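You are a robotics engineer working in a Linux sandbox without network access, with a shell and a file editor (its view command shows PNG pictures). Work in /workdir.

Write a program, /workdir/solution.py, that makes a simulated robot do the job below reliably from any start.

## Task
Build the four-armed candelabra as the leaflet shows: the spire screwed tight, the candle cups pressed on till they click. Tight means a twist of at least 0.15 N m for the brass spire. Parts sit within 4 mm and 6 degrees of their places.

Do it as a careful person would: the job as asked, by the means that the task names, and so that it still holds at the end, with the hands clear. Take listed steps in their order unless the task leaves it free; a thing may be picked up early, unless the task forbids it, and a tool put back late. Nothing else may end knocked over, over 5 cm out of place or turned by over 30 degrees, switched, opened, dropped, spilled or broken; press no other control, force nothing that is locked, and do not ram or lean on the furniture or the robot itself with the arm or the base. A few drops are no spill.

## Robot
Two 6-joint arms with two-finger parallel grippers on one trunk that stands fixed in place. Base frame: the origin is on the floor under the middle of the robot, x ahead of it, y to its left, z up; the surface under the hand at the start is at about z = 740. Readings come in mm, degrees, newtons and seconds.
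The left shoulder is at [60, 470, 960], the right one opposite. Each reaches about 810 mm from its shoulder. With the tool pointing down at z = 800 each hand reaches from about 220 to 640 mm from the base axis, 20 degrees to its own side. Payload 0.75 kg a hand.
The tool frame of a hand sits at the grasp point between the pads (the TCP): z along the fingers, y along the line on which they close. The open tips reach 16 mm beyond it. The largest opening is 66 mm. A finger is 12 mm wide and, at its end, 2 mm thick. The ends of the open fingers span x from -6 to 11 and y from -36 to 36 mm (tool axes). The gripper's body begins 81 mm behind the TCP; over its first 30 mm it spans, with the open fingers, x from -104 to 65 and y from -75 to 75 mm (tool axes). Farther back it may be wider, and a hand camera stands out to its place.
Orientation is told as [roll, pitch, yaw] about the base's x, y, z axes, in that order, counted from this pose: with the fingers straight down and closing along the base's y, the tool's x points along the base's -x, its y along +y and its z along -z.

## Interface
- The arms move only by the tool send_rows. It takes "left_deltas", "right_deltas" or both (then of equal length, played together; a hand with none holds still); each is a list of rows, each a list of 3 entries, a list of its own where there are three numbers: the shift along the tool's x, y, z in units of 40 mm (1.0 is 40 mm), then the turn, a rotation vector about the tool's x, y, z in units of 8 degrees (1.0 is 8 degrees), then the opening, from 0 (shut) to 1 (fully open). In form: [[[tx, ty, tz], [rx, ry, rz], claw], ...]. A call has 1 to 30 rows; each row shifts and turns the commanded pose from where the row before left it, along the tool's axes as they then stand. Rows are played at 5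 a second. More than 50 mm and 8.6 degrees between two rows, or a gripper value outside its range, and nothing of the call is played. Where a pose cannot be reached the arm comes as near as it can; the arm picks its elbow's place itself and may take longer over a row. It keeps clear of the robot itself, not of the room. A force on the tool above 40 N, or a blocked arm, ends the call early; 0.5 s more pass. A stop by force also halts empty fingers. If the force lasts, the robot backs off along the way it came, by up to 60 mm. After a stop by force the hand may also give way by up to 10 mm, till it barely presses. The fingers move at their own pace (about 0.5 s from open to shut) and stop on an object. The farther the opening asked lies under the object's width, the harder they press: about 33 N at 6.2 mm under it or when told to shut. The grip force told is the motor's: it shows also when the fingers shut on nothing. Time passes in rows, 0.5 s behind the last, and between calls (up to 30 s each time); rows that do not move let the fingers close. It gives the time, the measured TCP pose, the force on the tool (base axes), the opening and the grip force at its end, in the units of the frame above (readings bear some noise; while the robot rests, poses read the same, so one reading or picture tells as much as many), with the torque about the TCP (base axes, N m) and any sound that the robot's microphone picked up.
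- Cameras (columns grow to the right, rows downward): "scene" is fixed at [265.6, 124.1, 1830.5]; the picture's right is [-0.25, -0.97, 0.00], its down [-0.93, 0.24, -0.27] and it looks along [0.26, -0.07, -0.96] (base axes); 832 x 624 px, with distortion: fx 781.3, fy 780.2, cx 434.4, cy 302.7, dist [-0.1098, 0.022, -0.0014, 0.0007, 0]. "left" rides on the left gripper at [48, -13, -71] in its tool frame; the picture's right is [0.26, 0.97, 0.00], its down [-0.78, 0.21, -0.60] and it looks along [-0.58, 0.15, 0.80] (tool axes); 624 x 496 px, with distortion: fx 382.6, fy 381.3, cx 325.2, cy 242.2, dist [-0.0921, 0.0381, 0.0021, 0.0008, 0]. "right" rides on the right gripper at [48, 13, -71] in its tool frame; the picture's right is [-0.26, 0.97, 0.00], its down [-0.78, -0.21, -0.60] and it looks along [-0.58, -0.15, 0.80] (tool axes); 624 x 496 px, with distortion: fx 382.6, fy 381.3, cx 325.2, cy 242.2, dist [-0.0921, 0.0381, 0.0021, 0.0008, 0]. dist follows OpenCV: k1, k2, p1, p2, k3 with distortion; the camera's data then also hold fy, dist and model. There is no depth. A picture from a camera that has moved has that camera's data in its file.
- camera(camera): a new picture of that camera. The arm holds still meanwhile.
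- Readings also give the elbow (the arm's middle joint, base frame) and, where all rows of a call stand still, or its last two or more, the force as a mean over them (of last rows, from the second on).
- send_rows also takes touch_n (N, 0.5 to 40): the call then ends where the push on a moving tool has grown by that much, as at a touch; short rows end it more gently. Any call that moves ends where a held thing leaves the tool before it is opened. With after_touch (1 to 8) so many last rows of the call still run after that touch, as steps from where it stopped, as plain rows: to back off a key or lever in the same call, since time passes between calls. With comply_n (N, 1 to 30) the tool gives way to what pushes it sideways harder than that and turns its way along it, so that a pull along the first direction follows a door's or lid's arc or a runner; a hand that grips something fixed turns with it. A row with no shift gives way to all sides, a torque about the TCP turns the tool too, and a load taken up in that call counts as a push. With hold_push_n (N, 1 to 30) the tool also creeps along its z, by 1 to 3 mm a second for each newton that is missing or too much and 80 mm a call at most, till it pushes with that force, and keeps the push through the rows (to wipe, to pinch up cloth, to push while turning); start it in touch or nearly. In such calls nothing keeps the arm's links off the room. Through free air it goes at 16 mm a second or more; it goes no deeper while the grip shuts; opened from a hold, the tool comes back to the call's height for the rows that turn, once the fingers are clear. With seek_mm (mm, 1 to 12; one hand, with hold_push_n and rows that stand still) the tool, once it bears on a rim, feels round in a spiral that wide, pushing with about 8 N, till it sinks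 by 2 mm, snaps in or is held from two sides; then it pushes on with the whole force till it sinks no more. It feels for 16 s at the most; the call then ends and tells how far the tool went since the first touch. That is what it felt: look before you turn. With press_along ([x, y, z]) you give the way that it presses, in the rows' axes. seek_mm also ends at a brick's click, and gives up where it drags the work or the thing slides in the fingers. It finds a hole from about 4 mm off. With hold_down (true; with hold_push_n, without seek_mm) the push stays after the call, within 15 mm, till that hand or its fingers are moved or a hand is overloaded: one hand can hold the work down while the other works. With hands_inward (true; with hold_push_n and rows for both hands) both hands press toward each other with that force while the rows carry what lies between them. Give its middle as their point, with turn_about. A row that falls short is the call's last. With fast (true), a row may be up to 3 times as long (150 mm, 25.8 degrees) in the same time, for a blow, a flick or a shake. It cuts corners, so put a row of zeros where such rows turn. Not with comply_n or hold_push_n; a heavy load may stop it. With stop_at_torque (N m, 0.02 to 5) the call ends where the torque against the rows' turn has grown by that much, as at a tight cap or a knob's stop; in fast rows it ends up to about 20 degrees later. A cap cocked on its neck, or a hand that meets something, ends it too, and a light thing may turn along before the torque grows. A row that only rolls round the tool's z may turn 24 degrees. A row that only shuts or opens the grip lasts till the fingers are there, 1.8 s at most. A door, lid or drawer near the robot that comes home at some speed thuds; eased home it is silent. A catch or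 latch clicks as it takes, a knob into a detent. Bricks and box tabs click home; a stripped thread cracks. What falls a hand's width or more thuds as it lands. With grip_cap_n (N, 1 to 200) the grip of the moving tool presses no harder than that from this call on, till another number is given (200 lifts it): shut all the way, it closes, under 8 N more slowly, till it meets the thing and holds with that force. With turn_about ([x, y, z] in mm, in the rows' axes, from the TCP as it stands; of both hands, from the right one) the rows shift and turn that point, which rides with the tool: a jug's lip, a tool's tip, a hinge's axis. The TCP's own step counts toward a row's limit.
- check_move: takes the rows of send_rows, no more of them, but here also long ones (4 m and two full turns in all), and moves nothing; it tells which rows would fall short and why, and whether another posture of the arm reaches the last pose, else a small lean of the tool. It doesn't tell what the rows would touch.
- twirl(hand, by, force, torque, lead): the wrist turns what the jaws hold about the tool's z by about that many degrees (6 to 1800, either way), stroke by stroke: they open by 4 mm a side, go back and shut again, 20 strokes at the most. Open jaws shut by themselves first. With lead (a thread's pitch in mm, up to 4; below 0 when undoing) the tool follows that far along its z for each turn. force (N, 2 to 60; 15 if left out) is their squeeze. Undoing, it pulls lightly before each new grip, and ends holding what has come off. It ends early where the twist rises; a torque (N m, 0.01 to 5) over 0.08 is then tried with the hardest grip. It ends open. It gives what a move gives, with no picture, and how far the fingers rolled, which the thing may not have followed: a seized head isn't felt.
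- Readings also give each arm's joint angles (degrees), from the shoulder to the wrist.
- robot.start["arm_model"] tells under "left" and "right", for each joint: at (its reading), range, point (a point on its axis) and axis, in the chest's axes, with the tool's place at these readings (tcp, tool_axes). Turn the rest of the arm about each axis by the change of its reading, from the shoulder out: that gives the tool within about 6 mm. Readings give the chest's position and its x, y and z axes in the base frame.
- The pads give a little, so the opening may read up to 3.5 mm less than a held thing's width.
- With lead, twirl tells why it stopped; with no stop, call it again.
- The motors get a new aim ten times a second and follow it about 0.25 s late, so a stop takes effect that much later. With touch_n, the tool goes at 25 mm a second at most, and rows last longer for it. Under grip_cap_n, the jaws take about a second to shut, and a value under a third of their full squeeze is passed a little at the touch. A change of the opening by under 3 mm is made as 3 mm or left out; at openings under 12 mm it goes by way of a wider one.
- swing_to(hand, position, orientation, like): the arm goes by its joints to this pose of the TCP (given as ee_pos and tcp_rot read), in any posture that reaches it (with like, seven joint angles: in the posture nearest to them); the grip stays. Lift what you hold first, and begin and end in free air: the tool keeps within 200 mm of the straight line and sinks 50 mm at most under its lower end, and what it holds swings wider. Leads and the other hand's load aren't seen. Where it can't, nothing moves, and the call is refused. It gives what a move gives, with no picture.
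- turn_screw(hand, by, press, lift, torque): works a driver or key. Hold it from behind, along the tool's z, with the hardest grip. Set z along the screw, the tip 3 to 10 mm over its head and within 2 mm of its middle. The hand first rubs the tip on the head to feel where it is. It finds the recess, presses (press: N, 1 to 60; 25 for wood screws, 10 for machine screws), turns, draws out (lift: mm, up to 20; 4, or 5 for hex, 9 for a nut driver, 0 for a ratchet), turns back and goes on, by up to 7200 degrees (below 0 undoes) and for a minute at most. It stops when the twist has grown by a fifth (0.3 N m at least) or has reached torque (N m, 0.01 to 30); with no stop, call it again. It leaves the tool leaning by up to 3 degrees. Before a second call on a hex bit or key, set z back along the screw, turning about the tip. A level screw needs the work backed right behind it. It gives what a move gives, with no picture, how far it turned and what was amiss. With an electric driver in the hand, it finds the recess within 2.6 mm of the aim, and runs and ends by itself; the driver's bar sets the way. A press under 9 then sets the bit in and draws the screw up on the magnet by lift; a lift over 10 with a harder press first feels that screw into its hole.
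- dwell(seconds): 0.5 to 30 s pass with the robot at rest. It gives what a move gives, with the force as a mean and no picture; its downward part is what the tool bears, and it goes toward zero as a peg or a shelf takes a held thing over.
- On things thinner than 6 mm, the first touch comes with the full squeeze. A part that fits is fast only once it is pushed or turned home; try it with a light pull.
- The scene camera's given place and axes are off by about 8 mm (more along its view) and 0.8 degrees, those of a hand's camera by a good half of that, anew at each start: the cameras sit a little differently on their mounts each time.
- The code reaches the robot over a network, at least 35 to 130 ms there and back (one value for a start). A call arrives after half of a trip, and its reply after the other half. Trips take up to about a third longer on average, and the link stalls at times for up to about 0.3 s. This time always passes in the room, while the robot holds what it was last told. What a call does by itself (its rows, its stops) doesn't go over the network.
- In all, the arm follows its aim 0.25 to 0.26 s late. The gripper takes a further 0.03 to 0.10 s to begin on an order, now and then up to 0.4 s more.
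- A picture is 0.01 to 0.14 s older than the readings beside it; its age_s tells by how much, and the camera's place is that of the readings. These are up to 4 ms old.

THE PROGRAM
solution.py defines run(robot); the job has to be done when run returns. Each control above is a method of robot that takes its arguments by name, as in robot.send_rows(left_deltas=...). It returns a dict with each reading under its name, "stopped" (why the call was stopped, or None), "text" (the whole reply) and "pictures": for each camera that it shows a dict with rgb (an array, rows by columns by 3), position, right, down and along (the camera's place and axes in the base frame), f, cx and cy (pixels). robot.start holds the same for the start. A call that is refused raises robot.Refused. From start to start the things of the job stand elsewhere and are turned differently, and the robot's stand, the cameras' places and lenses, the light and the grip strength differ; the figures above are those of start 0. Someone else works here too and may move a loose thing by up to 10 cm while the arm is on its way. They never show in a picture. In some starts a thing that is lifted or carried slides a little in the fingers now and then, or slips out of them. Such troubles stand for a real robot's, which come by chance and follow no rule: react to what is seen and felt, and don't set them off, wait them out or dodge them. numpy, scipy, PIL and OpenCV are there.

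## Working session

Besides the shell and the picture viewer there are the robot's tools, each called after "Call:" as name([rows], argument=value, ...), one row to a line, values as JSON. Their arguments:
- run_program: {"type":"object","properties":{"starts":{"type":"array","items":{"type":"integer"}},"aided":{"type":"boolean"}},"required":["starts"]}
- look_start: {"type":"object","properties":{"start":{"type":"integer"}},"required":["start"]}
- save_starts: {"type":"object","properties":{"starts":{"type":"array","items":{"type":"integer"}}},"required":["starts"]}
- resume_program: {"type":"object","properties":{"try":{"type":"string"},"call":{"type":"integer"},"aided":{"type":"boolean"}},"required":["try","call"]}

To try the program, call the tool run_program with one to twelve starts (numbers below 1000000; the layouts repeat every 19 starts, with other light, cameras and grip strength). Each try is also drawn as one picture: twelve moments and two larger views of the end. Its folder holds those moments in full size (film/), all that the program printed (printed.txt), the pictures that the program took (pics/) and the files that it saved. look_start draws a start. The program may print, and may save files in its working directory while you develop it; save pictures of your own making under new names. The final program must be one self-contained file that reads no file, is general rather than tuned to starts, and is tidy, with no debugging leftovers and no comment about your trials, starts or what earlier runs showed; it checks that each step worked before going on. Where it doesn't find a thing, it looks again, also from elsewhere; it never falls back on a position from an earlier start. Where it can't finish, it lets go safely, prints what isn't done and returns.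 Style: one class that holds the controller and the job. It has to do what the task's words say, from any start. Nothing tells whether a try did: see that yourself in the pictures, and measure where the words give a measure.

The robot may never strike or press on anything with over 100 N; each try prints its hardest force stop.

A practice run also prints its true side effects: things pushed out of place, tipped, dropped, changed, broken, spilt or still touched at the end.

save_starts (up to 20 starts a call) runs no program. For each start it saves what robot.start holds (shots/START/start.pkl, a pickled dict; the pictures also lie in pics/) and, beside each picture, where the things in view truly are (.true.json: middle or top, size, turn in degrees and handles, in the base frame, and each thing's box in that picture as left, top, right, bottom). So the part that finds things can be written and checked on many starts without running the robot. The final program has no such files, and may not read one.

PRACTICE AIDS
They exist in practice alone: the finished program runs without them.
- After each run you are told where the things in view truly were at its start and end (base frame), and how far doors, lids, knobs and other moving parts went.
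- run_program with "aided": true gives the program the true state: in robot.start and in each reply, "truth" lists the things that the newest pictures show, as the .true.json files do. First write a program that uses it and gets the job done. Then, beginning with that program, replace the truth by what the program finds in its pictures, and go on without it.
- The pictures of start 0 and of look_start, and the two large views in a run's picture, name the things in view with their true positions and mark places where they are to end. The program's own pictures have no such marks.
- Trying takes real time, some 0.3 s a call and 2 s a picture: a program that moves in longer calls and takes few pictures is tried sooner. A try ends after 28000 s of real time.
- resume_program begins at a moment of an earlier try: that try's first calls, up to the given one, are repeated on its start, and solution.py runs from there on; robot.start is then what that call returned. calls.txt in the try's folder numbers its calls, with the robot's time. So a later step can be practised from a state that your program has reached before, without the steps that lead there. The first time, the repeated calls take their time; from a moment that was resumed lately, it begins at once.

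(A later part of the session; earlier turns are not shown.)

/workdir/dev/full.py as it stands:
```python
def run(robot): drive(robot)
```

```bash
cd /workdir && wc -l src/*.py dev/harness.py dev/full.py && cat dev/mk.sh && cat src/a_kin.py src/b_cam.py
```

```text
   158 src/a_kin.py
   110 src/b_cam.py
    96 src/c_shape.py
    39 src/c_sparts.py
   212 src/d_fit.py
   228 src/e_find.py
   195 src/f_room.py
   249 src/m_ctl.py
   259 src/n_plan.py
   658 src/o_job.py
     4 src/z_run.py
   141 dev/harness.py
     1 dev/full.py
  2350 total
#!/bin/bash
cd /workdir; cat src/[a-y]_*.py > dev/core.py
if [ -n "$1" ]; then (echo 'import os; os.environ["OPENBLAS_NUM_THREADS"]="1"'; cat dev/core.py dev/harness.py "$@") > solution.py; else cat dev/core.py src/z_run.py > solution.py; fi
python3 -m py_compile solution.py
"""Builds the four-armed candelabra with two soft arms and three cameras.

The robot first calibrates its joints and cameras from its own pictures. It then finds the
parts by fitting their outlines to the pictures, and assembles them in the leaflet's order.
Lengths are in mm, angles in radians; a pose is a 4 x 4 matrix in the base frame.
"""
from contextlib import suppress
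from copy import copy
from functools import cache, partial
from types import SimpleNamespace

import cv2
import numpy as np
from scipy import ndimage, sparse
from scipy.interpolate import CubicSpline
from scipy.spatial import ConvexHull, cKDTree
from scipy.spatial.transform import Rotation

rad, invert = np.radians, np.linalg.inv
HANDS = ("left", "right")
SIDE = {"left": -1, "right": 1}
OTHER = {"left": "right", "right": "left"}
UP = np.array([0.0, 0.0, 1.0])
TABLE = 740.0
OPEN = 66.0

# ---------------------------------------------------------------- poses


def unit(v):
    v = np.asarray(v, float)
    return v / np.maximum(np.linalg.norm(v, axis=-1, keepdims=True), 1e-12)


def norm(v):
    return np.linalg.norm(v, axis=-1)


def turn(axis, angle):
    """Poses that turn about the x (0), y (1) or z (2) axis."""
    angle = np.asarray(angle, float)
    out = np.tile(np.eye(4), angle.shape + (1, 1))
    i, j = (axis + 1) % 3, (axis + 2) % 3
    out[..., i, i] = out[..., j, j] = np.cos(angle)
    out[..., j, i] = np.sin(angle)
    out[..., i, j] = -np.sin(angle)
    return out


def shift(x, y, z):
    x, y, z = np.broadcast_arrays(x, y, z)
    out = np.tile(np.eye(4), x.shape + (1, 1))
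    out[..., :3, 3] = np.stack([x, y, z], -1)
    return out


def pose_of(rotation, place):
    out = shift(*place)
    out[:3, :3] = rotation
    return out


def facing(z, x, place):
    """The pose with this z axis whose x axis is nearest to x."""
    z = unit(z)
    x = unit(x - z * np.dot(x, z))
    return pose_of(np.column_stack([x, np.cross(z, x), z]), place)


def carry(pose, points):
    return points @ np.swapaxes(pose[..., :3, :3], -1, -2) + pose[..., None, :3, 3]


def nudged(pose, step):
    """The pose shifted by step[:3] and turned about its origin by step[3:], in base axes."""
    return pose_of(Rotation.from_rotvec(step[3:]).as_matrix() @ pose[:3, :3], pose[:3, 3] + step[:3])


def step_between(start, end):
    spin = Rotation.from_matrix(end[:3, :3] @ start[:3, :3].T).as_rotvec()
    return np.r_[end[:3, 3] - start[:3, 3], spin]


def angle_between(a, b):
    return np.arccos(np.clip(np.sum(unit(a) * unit(b), -1), -1, 1))


# ---------------------------------------------------------------- the arms

UPPER_ARM, ELBOW_CRANK, FOREARM, HAND_LENGTH = 305.9, rad(11.23), 300.0, 199.75
JOINT_MIN = rad([-170, -100, 16, -171, 8, -171])
JOINT_MAX = rad([170, 69.9, 174, 171, 122, 171])
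FINGERS_DOWN = np.diag([-1.0, 1.0, -1.0])


def shoulder(hand):
    return np.array([60.0, -470.0 * SIDE[hand], 960.0])


def links(hand, q):
    """Poses of the elbow, the wrist and the tool for joint angles q (..., 6)."""
    q, s = np.asarray(q, float), SIDE[hand]
    crank = shift(UPPER_ARM * np.sin(ELBOW_CRANK), 0, UPPER_ARM * np.cos(ELBOW_CRANK))
    elbow = shift(*shoulder(hand)) @ turn(2, s * q[..., 0]) @ turn(1, q[..., 1]) @ crank
    elbow = elbow @ turn(1, q[..., 2] - np.pi / 2)
    wrist = elbow @ shift(FOREARM, 0, 0) @ turn(0, s * q[..., 3])
    tool = wrist @ turn(1, q[..., 4]) @ turn(0, s * q[..., 5]) @ shift(HAND_LENGTH, 0, 0)
    return elbow, wrist, tool @ turn(1, np.pi / 2)


def forward(hand, q):
    return links(hand, q)[2]


def inverse(hand, tool):
    """Joint angles for tool poses, with the wrist bent forward; NaN beyond the arm's length."""
    s = SIDE[hand]
    w = tool[..., :3, 3] - HAND_LENGTH * tool[..., :3, 2] - shoulder(hand)
    bearing, r, d = np.arctan2(w[..., 1], w[..., 0]), norm(w[..., :2]), norm(w)
    with np.errstate(invalid="ignore"):
        at_shoulder = np.arccos((UPPER_ARM**2 + d**2 - FOREARM**2) / (2 * UPPER_ARM * d))
        at_elbow = np.arccos((UPPER_ARM**2 + FOREARM**2 - d**2) / (2 * UPPER_ARM * FOREARM))
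    q2 = np.arctan2(r, w[..., 2]) - at_shoulder - ELBOW_CRANK
    q3 = np.pi - at_elbow + ELBOW_CRANK
    m = turn(1, np.pi / 2 - q2 - q3) @ turn(2, -bearing) @ tool @ turn(1, -np.pi / 2)
    q4, q6 = np.arctan2(m[..., 1, 0], -m[..., 2, 0]), np.arctan2(m[..., 0, 1], m[..., 0, 2])
    q5 = np.arccos(np.clip(m[..., 0, 0], -1, 1))
    return np.stack([s * bearing, q2, q3, s * q4, q5, s * q6], -1)


def jacobian(hand, q):
    """How the tool's place and turn follow each joint (6 x 6)."""
    tool, moved = forward(hand, q), forward(hand, q + 1e-5 * np.eye(6))
    return np.column_stack([step_between(tool, m) for m in moved]) / 1e-5


def gravity_torque(hand, q, load=0.0):
    """Rough torque on each joint, in N m, of the arm's own weight and of so many kg at the tool."""
    def energy(angles):
        elbow, wrist, tool = links(hand, angles)
        gripper = tool[..., 2, 3] - 110 * tool[..., 2, 2] - 8 * tool[..., 2, 0]
        return 9.81e-3 * (0.83 * elbow[..., 2, 3] + 0.48 * wrist[..., 2, 3] + 0.7 * gripper + load * tool[..., 2, 3])
    q = np.asarray(q, float)[..., None, :]
    return (energy(q) - energy(q + 1e-4 * np.eye(6))) / 1e-4


def read_pose(reply, hand):
    spin = Rotation.from_euler("xyz", reply[hand + "_tcp_rot"], degrees=True).as_matrix()
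    return pose_of(spin @ FINGERS_DOWN, reply[hand + "_ee_pos"])


def read_joints(reply, hand):
    """Motor angles, refined beyond their rounding by the finer reading of the tool's place."""
    q = rad(np.delete(reply[hand + "_joint angles"], 2))
    weight = 1 / np.r_[[0.07] * 3, rad([0.04] * 9)]
    lever = np.vstack([jacobian(hand, q), np.eye(6)])
    miss = np.r_[step_between(forward(hand, q), read_pose(reply, hand)), np.zeros(6)]
    return q + np.linalg.lstsq(lever * weight[:, None], miss * weight, rcond=None)[0]


# ---------------------------------------------------------------- cameras and calibration


def project(view, points):
    """Pixels and depths of points in the base frame."""
    local = (points - view.pose[:3, 3]) @ view.pose[:3, :3]
    depth = local[..., 2]
    x, y = (np.clip(local[..., i] / np.maximum(depth, 1.0), -1.5, 1.5) for i in (0, 1))
    k1, k2, p1, p2, k3 = view.dist
    r2 = x * x + y * y
    gain = 1 + r2 * (k1 + r2 * (k2 + r2 * k3))
    u = x * gain + 2 * p1 * x * y + p2 * (r2 + 2 * x * x)
    v = y * gain + 2 * p2 * x * y + p1 * (r2 + 2 * y * y)
    return np.stack([u * view.lens[0, 0] + view.lens[0, 2], v * view.lens[1, 1] + view.lens[1, 2]], -1), depth


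def undistort(view, pixels):
    pixels = np.asarray(pixels, float).reshape(-1, 1, 2)
    return cv2.undistortPointsIter(pixels, view.lens, view.dist, None, None, (3, 30, 1e-9))[:, 0]


def told_camera_pose(picture):
    return facing(np.array(picture["along"]), np.array(picture["right"]), picture["position"])


def keypoints(view):
    grey = cv2.cvtColor(view.rgb, cv2.COLOR_RGB2GRAY)
    marks, codes = cv2.SIFT_create(1500, contrastThreshold=0.012).detectAndCompute(grey, None)
    pixels = np.array([m.pt for m in marks]) - 0.25
    return pixels, undistort(view, pixels), np.sqrt(codes / codes.sum(1, keepdims=True))


def feature_tracks(views):
    """Marks seen in several views: view index, track index and ideal image point of each sighting."""
    marks = [keypoints(v) for v in views]
    first = np.cumsum([0] + [len(m[0]) for m in marks])
    pairs = []
    for i, (pixels_a, rays_a, codes_a) in enumerate(marks):
        for j, (pixels_b, rays_b, codes_b) in enumerate(marks[:i]):
            likeness = codes_a @ codes_b.T
            a, b = np.arange(len(codes_a)), likeness.argmax(1)
            mutual, best = likeness.argmax(0)[b] == a, likeness[a, b]
            likeness[a, b] = 0
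            keep = mutual & (1 - best < 0.6 * (1 - likeness.max(1))) & (norm(pixels_a - pixels_b[b]) > 3)
            a, b = a[keep], b[keep]
            if len(a) < 16:
                continue
            _, fits = cv2.findEssentialMat(rays_a[a], rays_b[b], np.eye(3), cv2.RANSAC, 0.999, 0.002)
            if fits is not None and fits.sum() >= 14:
                pairs.append(np.c_[a + first[i], b + first[j]][fits[:, 0] > 0])
    pairs = np.concatenate(pairs)
    graph = sparse.coo_matrix((np.ones(len(pairs)), pairs.T), (first[-1],) * 2)
    track = sparse.csgraph.connected_components(graph, directed=False)[1]
    view = np.repeat(np.arange(len(views)), np.diff(first))
    sightings = np.bincount(track)
    distinct = np.bincount(np.unique(np.c_[track, view], axis=0)[:, 0])
    keep = ((sightings >= 2) & (sightings == distinct))[track]
    rays = np.concatenate([m[1] for m in marks])
    return view[keep], np.unique(track[keep], return_inverse=True)[1], rays[keep]


def adjust_bundle(views, cameras_at, spread):
    """Finds the errors (of this prior spread) under which cameras_at(errors) makes the views agree.

    Returns the errors, their covariance, the marks' places and each view's count of sightings."""
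    view, track, rays = feature_tracks(views)
    count, size, focal = len(views), len(spread), np.array([v.lens[0, 0] for v in views])[view]
    errors, jitter = np.zeros(size), np.zeros((count, 6))
    prior = 1 / np.r_[spread, np.tile(np.r_[[0.25] * 3, rad([0.05] * 3)], count)] ** 2
    poses = cameras_at(errors)
    sight = unit(np.einsum("nij,nj->ni", poses[view, :3, :3], np.c_[rays, np.ones(len(rays))]))
    across = np.eye(3) - sight[:, :, None] * sight[:, None]
    normal, pull = np.tile(1e-3 * np.eye(3), (track.max() + 1, 1, 1)), np.tile([0.65, 0, 0.78], (track.max() + 1, 1))
    np.add.at(normal, track, across)
    np.add.at(pull, track, np.einsum("nij,nj->ni", across, poses[view, :3, 3]))
    places = np.linalg.solve(normal, pull[..., None])[..., 0]
    rows = np.arange(len(view) + 1)
    for sweep in range(36):
        bare = cameras_at(errors)
        if sweep % 6 == 0:
            lever = np.column_stack([np.ravel([step_between(a, b) for a, b in zip(bare, cameras_at(errors + e))])
                                     for e in 1e-5 * np.eye(size)]) / 1e-5
            lever = np.hstack([lever, np.eye(6 * count)])
        poses = np.array([nudged(p, j) for p, j in zip(bare, jitter)])[view]
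        offset = places[track] - poses[:, :3, 3]
        local = np.einsum("nji,nj->ni", poses[:, :3, :3], offset)
        depth = np.maximum(local[:, 2:], 30)
        miss = (local[:, :2] / depth - rays) * focal[:, None]
        weight = 1 / (0.35 * np.sqrt(1 + (norm(miss) / max(0.5, 30 * 0.8**sweep)) ** 2))
        slope = np.concatenate([np.tile(np.eye(2), (len(view), 1, 1)), -(local[:, :2] / depth)[..., None]], 2)
        by_place = slope @ np.swapaxes(poses[:, :3, :3], 1, 2) * (focal * weight / depth[:, 0])[:, None, None]
        by_camera = np.concatenate([-by_place, np.cross(by_place, offset[:, None])], 2)
        miss_weighted = (miss * weight[:, None]).ravel()
        cam = sparse.bsr_matrix((by_camera, view, rows), (2 * len(view), 6 * count)).tocsr()
        mark = sparse.bsr_matrix((by_place, track, rows), (2 * len(view), places.size)).tocsr()
        normal = np.tile(2e-4 * np.eye(3), (len(places), 1, 1))
        np.add.at(normal, track, np.swapaxes(by_place, 1, 2) @ by_place)
        loose = sparse.bsr_matrix((np.linalg.inv(normal), np.arange(len(places)), np.arange(len(places) + 1)))
        tie, mark_pull = cam.T @ mark, mark.T @ miss_weighted
        stiffness = lever.T @ (cam.T @ cam - tie @ loose @ tie.T).toarray() @ lever + np.diag(prior)
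        pull = lever.T @ (cam.T @ miss_weighted - tie @ (loose @ mark_pull)) + prior * np.r_[errors, jitter.ravel()]
        step = -np.linalg.solve(stiffness, pull)
        errors, jitter = errors + step[:size], jitter + step[size:].reshape(-1, 6)
        places = places - (loose @ (mark_pull + tie.T @ (lever @ step))).reshape(-1, 3)
    good = norm(miss) < 1
    sure = np.bincount(track[good], minlength=len(places)) >= 3
    return SimpleNamespace(errors=errors, covariance=np.linalg.inv(stiffness)[:size, :size], marks=places[sure],
                           sightings=np.bincount(view[good], minlength=count), jitter=jitter)
```

```bash
cd /workdir && cat src/c_shape.py src/c_sparts.py src/d_fit.py
```

```text
# ---------------------------------------------------------------- shapes of the parts

GRAIN = 0.9


def lattice(*axes):
    return np.stack(np.meshgrid(*axes, indexing="ij"), -1).reshape(-1, len(axes))


def skin(rings, square=False, grain=GRAIN):
    """Surface points and normals of rings: centre (3), axis (3), radius, radial and axial normal."""
    count = 4 * (1.7 * rings[:, 6] / grain + 1).astype(int)
    angle = np.concatenate([2 * np.pi * (np.arange(n) + 0.5) / n for n in count])[:, None]
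    rings = np.repeat(rings, count, 0)
    spoke = out = np.cos(angle) * np.cross([0, 1, 0], rings[:, 3:6]) + np.sin(angle) * [0, 1, 0]
    if square:
        spoke = spoke / np.abs(spoke).max(1, keepdims=True)
        out = np.trunc(spoke)
    return rings[:, :3] + rings[:, 6:7] * spoke, rings[:, 7:8] * out + rings[:, 8:9] * rings[:, 3:6]


def turned(profile, at=(0, 0, 0), square=False):
    """A round or square solid from its outline (radius, height, radius, ...), from the bottom up."""
    def rings_of(places, normals):
        return np.c_[np.outer(places[:, 1], UP) + at, np.tile(UP, (len(places), 1)), places[:, 0], normals]

    profile = np.reshape(profile, (-1, 2)).astype(float)
    sides = np.diff(profile, axis=0)
    outward = unit(sides) @ [[0, -1], [1, 0]]
    count = (norm(sides) / GRAIN).astype(int) + 1
    places = np.concatenate([np.linspace(a, a + d, 2 * n + 1)[1::2] for a, d, n in zip(profile, sides, count)])
    rings = rings_of(places, np.repeat(outward, count, 0))
    convex = np.sum(sides[1:] * outward[:-1], 1) < 0
    corners, before = skin(rings_of(profile[1:-1], outward[:-1])[convex], square)
    creases = [np.c_[corners, before, skin(rings_of(profile[1:-1], outward[1:])[convex], square)[1]]]
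    walls = rings[rings[:, 7] > 0.2]
    for x, y in [(1, 1), (1, -1), (-1, 1), (-1, -1)] * square:
        faces = [np.outer(walls[:, 7], way) + np.outer(walls[:, 8], UP) for way in ([x, 0, 0], [0, y, 0])]
        creases.append(np.hstack([walls[:, :3] + np.outer(walls[:, 6], [x, y, 0])] + faces))
    return SimpleNamespace(skin=np.hstack(skin(rings, square)), creases=np.vstack(creases),
                           rings=walls[:0] if square else walls)


def tube(path, radius):
    """A bent rod through these (x, z) points."""
    path = np.insert(np.reshape(path, (-1, 2)), 1, 0, axis=1).astype(float)
    along = np.r_[0, np.cumsum(norm(np.diff(path, axis=0)))]
    curve, marks = CubicSpline(along, path), np.arange(0, along[-1], GRAIN)
    rings = np.c_[curve(marks), unit(curve(marks, 1)), np.tile([radius, 1, 0], (len(marks), 1))]
    return SimpleNamespace(skin=np.hstack(skin(rings)), creases=np.zeros((0, 9)), rings=rings)


def bar(low, high, grain=GRAIN):
    """A box between two corners."""
    points = lattice(*[np.linspace(a, b, int((b - a) / grain) + 2) for a, b in zip(low, high)])
    out = (points == high).astype(float) - (points == low)
    faces = np.abs(out).sum(1)
    edges = out[faces == 2]
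    first = edges * (np.abs(edges).cumsum(1) == 1)
    return SimpleNamespace(skin=np.c_[points, unit(out)][faces > 0], rings=np.zeros((0, 9)),
                           creases=np.c_[points[faces == 2], first, edges - first])


def moved(piece, pose):
    def move(table):
        turned_columns = [table[:, i:i + 3] @ pose[:3, :3].T for i in range(3, min(table.shape[1], 9), 3)]
        return np.hstack([carry(pose, table[:, :3])] + turned_columns)
    return SimpleNamespace(skin=move(piece.skin), creases=move(piece.creases),
                           rings=np.c_[move(piece.rings[:, :6]), piece.rings[:, 6:]])


def cropped(piece, centre, radius):
    return SimpleNamespace(**{key: table[norm(table[:, :3] - centre) < radius] for key, table in vars(piece).items()})


def thinned(points, spacing):
    return points[np.sort(np.unique(np.floor(points[:, :3] / spacing) @ [1e8, 1e4, 1], return_index=True)[1])]


def solid(pieces, folds=1, rod=False):
    """Joins pieces. It looks the same after so many turns about z (0: round), and may have the steel rod on z.

    The core lies just under the skin and tells what the solid hides."""
    shape = SimpleNamespace(**{key: np.vstack([getattr(p, key) for p in pieces]) for key in ("skin", "creases", "rings")},
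                            folds=folds, rod=rod)
    shape.core = thinned(shape.skin[:, :3] - 1.3 * shape.skin[:, 3:], 0.9).astype(np.float32)
    shape.cloud, shape.screen = thinned(shape.skin, 2.5), thinned(shape.core, 2.0)
    shape.inner = (shape.cloud[:, :3] - 2 * shape.cloud[:, 3:])[::len(shape.cloud) // 120 + 1]
    low, high = shape.cloud[:, :3].min(0), shape.cloud[:, :3].max(0)
    shape.middle = (low + high) / 2
    shape.reach = norm(shape.cloud[:, :3] - shape.middle).max()
    return shape


SOCKET, PIN, TENON = 29.0, 72.0, 22.0
QUARTERS = turn(2, np.arange(4) * np.pi / 2)
TRAY_HALF, FELT, RIM = np.array([120.3, 360.3]), 12.0, 7.2
RACK_PLACE, RACK_HOLES = shift(-10, 250, 46), (-75, -25, 25, 75)
PEGS = [(85, -140 - 60 * i, 3, 12) for i in range(4)] + [(95, 90, 3, 12), (90, 150, 4, 12), (75, 235, 4, 14), (80, 320, 4, 14)] \
    + [(x, y, 6, 15) for x in (-80, 5) for y in (-190, -280)]


def make_tray():
    (x, y), pegs = TRAY_HALF, [turned([r, 0, r, h, 0, h], (x, y, FELT)) for x, y, r, h in PEGS]
    rims = [bar((x - RIM, -y, 0), (x, y, FELT), 2), bar((-x, y - RIM, 0), (x, y, FELT), 2)]
    return solid(rims + [moved(rim, QUARTERS[2]) for rim in rims] + pegs + [moved(SHAPES["rack"], RACK_PLACE)])


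def make_shapes():
    def hole(x, y, z, half):
        return turned([half + 1, z, half, z, half, z - 1], (x, y, 0), square=True)

    socket = [turned([0, 0, 9.4, 0, 9.4, 26.7, 0, 26.7], (SOCKET, 0, 0)), hole(SOCKET, 0, 26.7, 4.2), bar((12, -3, 6), (20.5, 3, 22.5))]
    return dict(
        rack=solid([bar((-12, -95, -32), (12, 95, 0), 1.2)] + [hole(0, y, 0, 4.4) for y in RACK_HOLES], folds=2),
        foot=solid([turned([0, 0, 62.5, 0, 62.5, 6, 61.5, 8.5, 55, 11, 45, 18, 28, 25, 15.5, 29.5, 15.3, 34, 0, 34]),
                    turned([3.5, 34, 3.5, 164, 2.4, 171], square=True), turned([3, 169, 3, 186, 0, 186])], folds=4, rod=True),
        stem=solid([turned([5, 1, 5, 0, 14, 0, 14.3, 3, 10.8, 5.8, 10.1, 9.7, 15.3, 15, 18, 21.3, 18.7, 27.7, 17, 34.8, 12.9, 45.8,
                            9.8, 55, 9.8, 59, 12.6, 63.5, 13.4, 66, 5, 66, 5, 65])], folds=0),
        hub=solid([turned([0, 0, 12.4, 0, 12.4, 40, 0, 40]), hole(0, 0, 40, 3.7)]
                  + [moved(piece, quarter) for quarter in QUARTERS for piece in socket], folds=4),
        knop=solid([turned([4.9, 1, 4.9, 0, 12, 0, 12, 3, 9.7, 5.5, 13.2, 12, 14.3, 17, 13.2, 22, 9.7, 28.5, 12, 31, 12, 34,
                            4.9, 34, 4.9, 33])], folds=0),
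        spire=solid([turned([3.4, 1, 3.4, 0, 11.2, 0, 11.2, 14, 6.3, 19.7, 9.3, 26.3, 8.5, 29, 4.2, 36, 2.9, 46, 0.7, 58, 0, 58])],
                    folds=0),
        arm=solid([turned([0, -22, 3.1, -22, 4, -20.5, 4, 0], square=True),
                   turned([0, 0, 7, 0, 7, 3.5, 6.5, 5.5, 6.5, 20.4, 4.4, 25, 1.5, 27.7, 0, 27.7]),
                   tube([6, 14.8, 16, 18.1, 25, 14.1, 30.1, 6.6, 33.9, -2, 41.2, -11.6, 52, -15, 62.4, -11.2, 69.5, -3.7, 72, 4.7], 3.5),
                   turned([3.5, 4.7, 6.7, 9, 6.8, 20, 9.4, 24, 9.4, 24.6, 3.5, 24.6, 3.5, 42, 1.3, 45.4, 0, 45.4], (PIN, 0, 0))],
                  folds=1),
        pan=solid([turned([4.3, 1, 4.3, 0, 10, 0, 18, 3, 24.1, 8.5, 24.1, 9, 18, 5, 7.9, 3, 7.9, 10, 4.3, 10, 4.3, 9])], folds=0),
        cup=solid([turned([4.5, 1, 4.5, 0, 8.8, 0, 8.8, 3.6, 6.9, 7, 7.6, 12.2, 12.4, 16.5, 12.7, 33.3, 15.6, 37.3, 15.6, 38, 11.6, 38,
                           10.3, 33, 10, 19, 0, 19])], folds=0))


# ---------------------------------------------------------------- the robot's own shape


def block(*slices):
    """A convex block through rectangles (z, x from, x to, y from, y to): its planes and its surface."""
    corners = np.array([[x, y, s[0]] for s in slices for x in s[1:3] for y in s[3:5]], float)
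    hull = ConvexHull(corners)
    a, b = (w.ravel() for w in np.meshgrid(*[np.linspace(0, 1, 120)] * 2))
    surface = np.concatenate(np.c_[a, b, 1 - a - b][a + b <= 1] @ corners[hull.simplices])
    return SimpleNamespace(planes=np.unique(hull.equations.round(6), axis=0).astype(np.float32), corners=corners,
                           surface=np.vstack([corners, surface]))


FINGER_SLICES = np.array([[15.5, -1.5, 8, 0, 2.2], [-35, -22, 22, 3.5, 25], [-52, -29, 30, 5, 28], [-75, -23, 23, 5, 31]])
FINGERS = block(*FINGER_SLICES), block(*FINGER_SLICES * [1, 1, 1, -1, -1])
GRIPPER = (block([-73, -30, 30, -78, 78], [-105, -30, 30, -78, 78]),
           block([-84, -40, 30, -30, 30], [-228, -32, 32, -32, 32]),
           block([-95, -122, -40, -30, 30], [-143, -122, -40, -30, 30]),
           block([-68, 42, 60, -24, 24], [-82, 28, 67, -26, 26], [-96, 28, 60, -24, 24]))
FOREARM_BLOCK = block([-35, -FOREARM, 20, -36, 36], [45, -FOREARM, 20, -36, 36])
UPPER_BLOCK = block([-45, -UPPER_ARM, 35, -48, 48], [45, -UPPER_ARM, 35, -48, 48])


def hand_blocks(tool, gap):
    return [(f, tool @ shift(0, side * gap / 2, 0)) for f, side in zip(FINGERS, (1, -1))] + [(b, tool) for b in GRIPPER]


def arm_blocks(hand, q, gap):
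    """The blocks of one arm, each with its pose."""
    elbow, wrist, tool = links(hand, q)
    upper = elbow @ turn(1, ELBOW_CRANK - np.asarray(q)[..., 2])
    return hand_blocks(tool, gap) + [(FOREARM_BLOCK, wrist), (UPPER_BLOCK, upper)]


def behind_blocks(eye, points, blocks, margin):
    """Which points these blocks hide from the eye."""
    hidden = np.zeros(len(points), bool)
    for shape, pose in blocks:
        normals = shape.planes[:, :3] @ pose[:3, :3].T
        height = normals @ (eye - pose[:3, 3]) + shape.planes[:, 3] - margin
        slope = (points - eye) @ normals.T + 1e-9
        enter = np.where(slope < 0, -height / slope, 0).max(1)
        hidden |= (enter < np.where(slope > 0, -height / slope, 1).min(1)) & (enter > 0) & (enter < 1)
    return hidden


def behind_points(eye, points, cover, cell):
    """Which points a cloud that is dense on cells of this size hides from the eye."""
    way = points.mean(0) - eye
    frame = facing(way, np.array([0.31, 0.52, 0.79]), eye)[:3, :3].astype(np.float32)
    a, b = (points - eye) @ frame, (cover - eye.astype(np.float32)) @ frame
    cells_a, cells_b = (np.floor(p[:, :2] * (norm(way) / cell / np.maximum(p[:, 2:], 20))).astype(int) for p in (a, b))
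    low, size = cells_a.min(0) - 1, np.ptp(cells_a, axis=0) + 3
    nearest = np.full(size[0] * size[1], np.inf, np.float32)
    np.minimum.at(nearest, np.clip(cells_b - low, 0, size - 1) @ [size[1], 1], b[:, 2])
    return nearest[(cells_a - low) @ [size[1], 1]] < a[:, 2] - 1.5 * cell


def in_sight(view, points, cover=None, margin=1.0):
    """Which points lie in the picture, hidden neither by the robot nor by the covering cloud."""
    pixels, depth = project(view, points)
    seen = (depth > 30) & np.all((pixels > 4) & (pixels < np.array(view.rgb.shape[1::-1]) - 5), 1)
    if seen.any():
        seen[seen] = ~behind_blocks(view.pose[:3, 3], points[seen], view.blocks, margin)
    if seen.any() and cover is not None and len(cover):
        seen[seen] = ~behind_points(view.pose[:3, 3], points[seen], cover, 3.0)
    return seen


# ---------------------------------------------------------------- fitting outlines


def outline(shape, eye, budget):
    """Edge points seen from the eye (in the shape's frame), the way across each, and which bound the brass."""
    centre, axis, (radius, radial, axial) = shape.rings[:, :3], shape.rings[:, 3:6], shape.rings[:, 6:].T
    height = np.sum((eye - centre) * axis, 1)
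    toward = eye - centre - height[:, None] * axis
    cosine = (radial * radius - axial * height) / (radial * norm(toward) + 1e-9)
    sine, valid = np.sqrt(1 - np.clip(cosine, -1, 1) ** 2), np.abs(cosine) < 1
    points, across = [], []
    for side in (1, -1):
        spoke = cosine[:, None] * unit(toward) + side * sine[:, None] * np.cross(axis, unit(toward))
        points.append((centre + radius[:, None] * spoke)[valid])
        across.append((radial[:, None] * spoke + axial[:, None] * axis)[valid])
    place, first, second = shape.creases[:, :3], shape.creases[:, 3:6], shape.creases[:, 6:]
    front_a, front_b = (np.einsum("ij,ij->i", eye - place, n) > 0 for n in (first, second))
    outer = front_a ^ front_b
    keep = outer | (front_a & (np.einsum("ij,ij->i", first, second) < 0.5))
    way = unit(np.cross(np.cross(first[keep], second[keep]), eye - place[keep]))
    across.append(way * np.sign(np.sum(way * (first + second)[keep], 1, keepdims=True)))
    points, across = np.vstack(points + [place[keep]]), np.vstack(across)
    outer = np.r_[np.ones(2 * valid.sum(), bool), outer[keep]] & ~(shape.rod & (norm(points[:, :2]) < 5.2) & (points[:, 2] < 187))
    pick = np.flatnonzero(~behind_points(eye, points, shape.core, 1.1))
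    pick = pick[::len(pick) // budget + 1]
    return points[pick], across[pick], outer[pick]


def sample(image, pixels):
    return cv2.remap(image, pixels.astype(np.float32), None, cv2.INTER_LINEAR, borderMode=cv2.BORDER_REPLICATE)


def find_edges(view, shape, pose, span, cover, budget):
    """Searches the picture across the shape's edges, up to span mm to each side."""
    eye = view.pose[:3, 3]
    points, across, outer = outline(shape, carry(invert(pose), eye[None])[0], budget)
    points, across = carry(pose, points), across @ pose[:3, :3].T
    seen = in_sight(view, points, cover)
    if seen.sum() < 6:
        return None
    points, across, outer = points[seen], across[seen], outer[seen]
    pixels, depth = project(view, points)
    step = project(view, points + 0.1 * across)[0] - pixels
    pixel = 0.1 / norm(step)
    count = int(np.clip(span / pixel.mean(), 2, 30)) + 2
    offsets = np.arange(-count, count + 1.0)
    lines = sample(colour_maps(view), pixels[:, None] + offsets[:, None] * unit(step)[:, None])
    change = lines[:, 2:] - lines[:, :-2]
    strength = norm(change[..., :3])
    left, top, right = strength[:, :-2], strength[:, 1:-1], strength[:, 2:]
    place = offsets[2:-2] + np.clip(0.5 * (left - right) / (left + right - 2 * top - 1e-6), -0.5, 0.5)
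    merit = (top >= left) * (top > right) * top**2 / (top**2 + (0.25 * lines[:, 2:-2, 0] + 2) ** 2)
    brass_inside = np.abs(lines[:, :-4, 3]) - np.abs(lines[:, 4:, 3])
    merit *= np.where(outer[:, None], np.clip(0.6 + brass_inside, 0.15, 1), 0.6)
    return SimpleNamespace(points=points, across=across, pixel=pixel, place=place * pixel[:, None], merit=merit)


def belief(shape, pose, spread, pivot=None):
    """A shape's likely pose, and how far it may be off (mm, radians) along and about the pivot's axes."""
    pivot = pose @ shift(*shape.middle) if pivot is None else pivot
    return SimpleNamespace(shape=shape, pose=pose, pivot=pivot, on_pivot=invert(pivot) @ pose, motion=np.eye(4),
                           spread=np.repeat(spread, 6 // len(spread)), support=0.0, count=0, views=[])


def fit(beliefs, views, spans, cover, slacks=None, budget=220):
    """Refines the poses till the shapes' edges lie on the pictures' edges.

    Each camera may be out of place by its slack. Each belief gets its support, the share of its
    edge points that found an edge, and its doubt, the covariance of its motion. Returns the first."""
    views, first_view = [copy(v) for v in views], 6 * len(beliefs)
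    prior = 1 / np.concatenate([b.spread for b in beliefs] + [np.repeat(slacks or [0.2] * len(views), 3)]) ** 2
    offsets, stiffness = np.zeros((len(views), 3)), np.diag(prior)
    for span in spans:
        found = []
        for i, b in enumerate(beliefs):
            screen = np.vstack([cover] + [carry(o.pose, o.shape.screen) for o in beliefs if o is not b]).astype(np.float32)
            for j, view in enumerate(views):
                edges = find_edges(view, b.shape, b.pose, span, screen, budget)
                if edges:
                    across, arm = edges.across @ b.pivot[:3, :3], carry(invert(b.pivot), edges.points) - b.motion[:3, 3]
                    edges.lever, edges.owner = np.zeros((len(arm), len(prior))), np.full(len(arm), i)
                    edges.lever[:, 6 * i:6 * i + 6] = np.c_[across, np.cross(arm, across)]
                    edges.lever[:, first_view + 3 * j:first_view + 3 * j + 3] = -edges.across
                    found.append(edges)
        if not found:
            break
        width = max(e.place.shape[1] for e in found)
        place, merit = (np.vstack([np.pad(getattr(e, key), ((0, 0), (0, width - e.place.shape[1]))) for e in found])
                        for key in ("place", "merit"))
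        pixel, lever, owner = (np.concatenate([getattr(e, key) for e in found]) for key in ("pixel", "lever", "owner"))
        strayed = np.concatenate([step_between(np.eye(4), b.motion) for b in beliefs] + [offsets.ravel()])
        rows, step, noise = np.arange(len(pixel)), np.zeros(len(prior)), np.hypot(0.6 * pixel, 0.2)
        for leeway in span * np.array([0.6, 0.4, 0.3, 0.2, 0.12, 0.06, 0]):
            miss = place - (lever @ step)[:, None]
            chance = merit / (1 + (miss / np.hypot(noise, leeway)[:, None]) ** 2 / 2) ** 2
            best = chance.argmax(1)
            weight = chance[rows, best] / (8 * noise**2)
            stiffness = lever.T @ (lever * weight[:, None]) + np.diag(prior)
            step = np.linalg.solve(stiffness, lever.T @ (weight * place[rows, best]) - prior * strayed)
        for i, b in enumerate(beliefs):
            b.motion, b.count = nudged(b.motion, step[6 * i:6 * i + 6]), np.sum(owner == i)
            b.pose, b.support = b.pivot @ b.motion @ b.on_pivot, chance[owner == i].max(1).sum() / max(b.count, 1)
        for view, offset, more in zip(views, offsets, step[first_view:].reshape(-1, 3)):
            offset += more
            view.pose = shift(*more) @ view.pose
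    for i, b in enumerate(beliefs):
        b.doubt, b.views = np.linalg.inv(stiffness)[6 * i:6 * i + 6, 6 * i:6 * i + 6], views
    return beliefs[0]


CONTRASTS = np.array([[0.2, 0.2, 0.2], [0, 2, -2], [2, -2, 0]])


def colour_ratios(rgb):
    """Logarithmic brightness, warmth (red over green) and yellowness (green over blue)."""
    red, green, blue = np.moveaxis(np.log(cv2.GaussianBlur(rgb.astype(np.float32), (0, 0), 0.7) + 6), 2, 0)
    return (red + green + blue) / 3, red - green, green - blue


def colour_cast(views):
    """A camera's cast, from how the wooden table looks to it."""
    _, warm, yellow = colour_ratios(np.vstack([v.rgb[::3, ::3] for v in views]))
    wood = (np.abs(warm - 0.22) < 0.1) & (np.abs(yellow - 0.2) < 0.1)
    return float(np.median(warm[wood])) - 0.21, float(np.median(yellow[wood])) - 0.2


def colour_maps(view):
    """Per pixel: three colour measures for edges, and how much it looks like brass (1) or copper (-1)."""
    if not view.maps:
        bright, warm, yellow = colour_ratios(view.rgb)
        warm, yellow = warm - view.cast[0], yellow - view.cast[1]
        border = np.interp(warm, [-0.5, -0.25, -0.08, -0.02, 0.03, 0.12, 0.2, 0.3, 0.45],
                           [0.4, 0.35, 0.28, 0.12, 0.12, 0.28, 0.37, 0.44, 0.7])
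        brass = np.clip(0.5 + (yellow - border) / 0.07, 0, 1) * np.clip((bright - 3.2) * 2, 0, 1)
        brass = np.maximum(brass, 0.5 * (view.rgb.min(2) > 235))
        copper = np.clip((warm - 0.2 - 0.35 * np.maximum(yellow, 0.2)) / 0.06, 0, 1) * np.clip((bright - 3.2) * 2, 0, 1)
        disc = cv2.getStructuringElement(cv2.MORPH_ELLIPSE, (11, 11))
        brass = np.where(bright > 4.9, cv2.morphologyEx(brass, cv2.MORPH_CLOSE, disc), brass)
        contrast = cv2.transform(cv2.GaussianBlur(view.rgb.astype(np.float32), (0, 0), 0.7), CONTRASTS)
        view.maps.append(np.dstack([contrast, brass - copper]).astype(np.float32))
    return view.maps[0]
```

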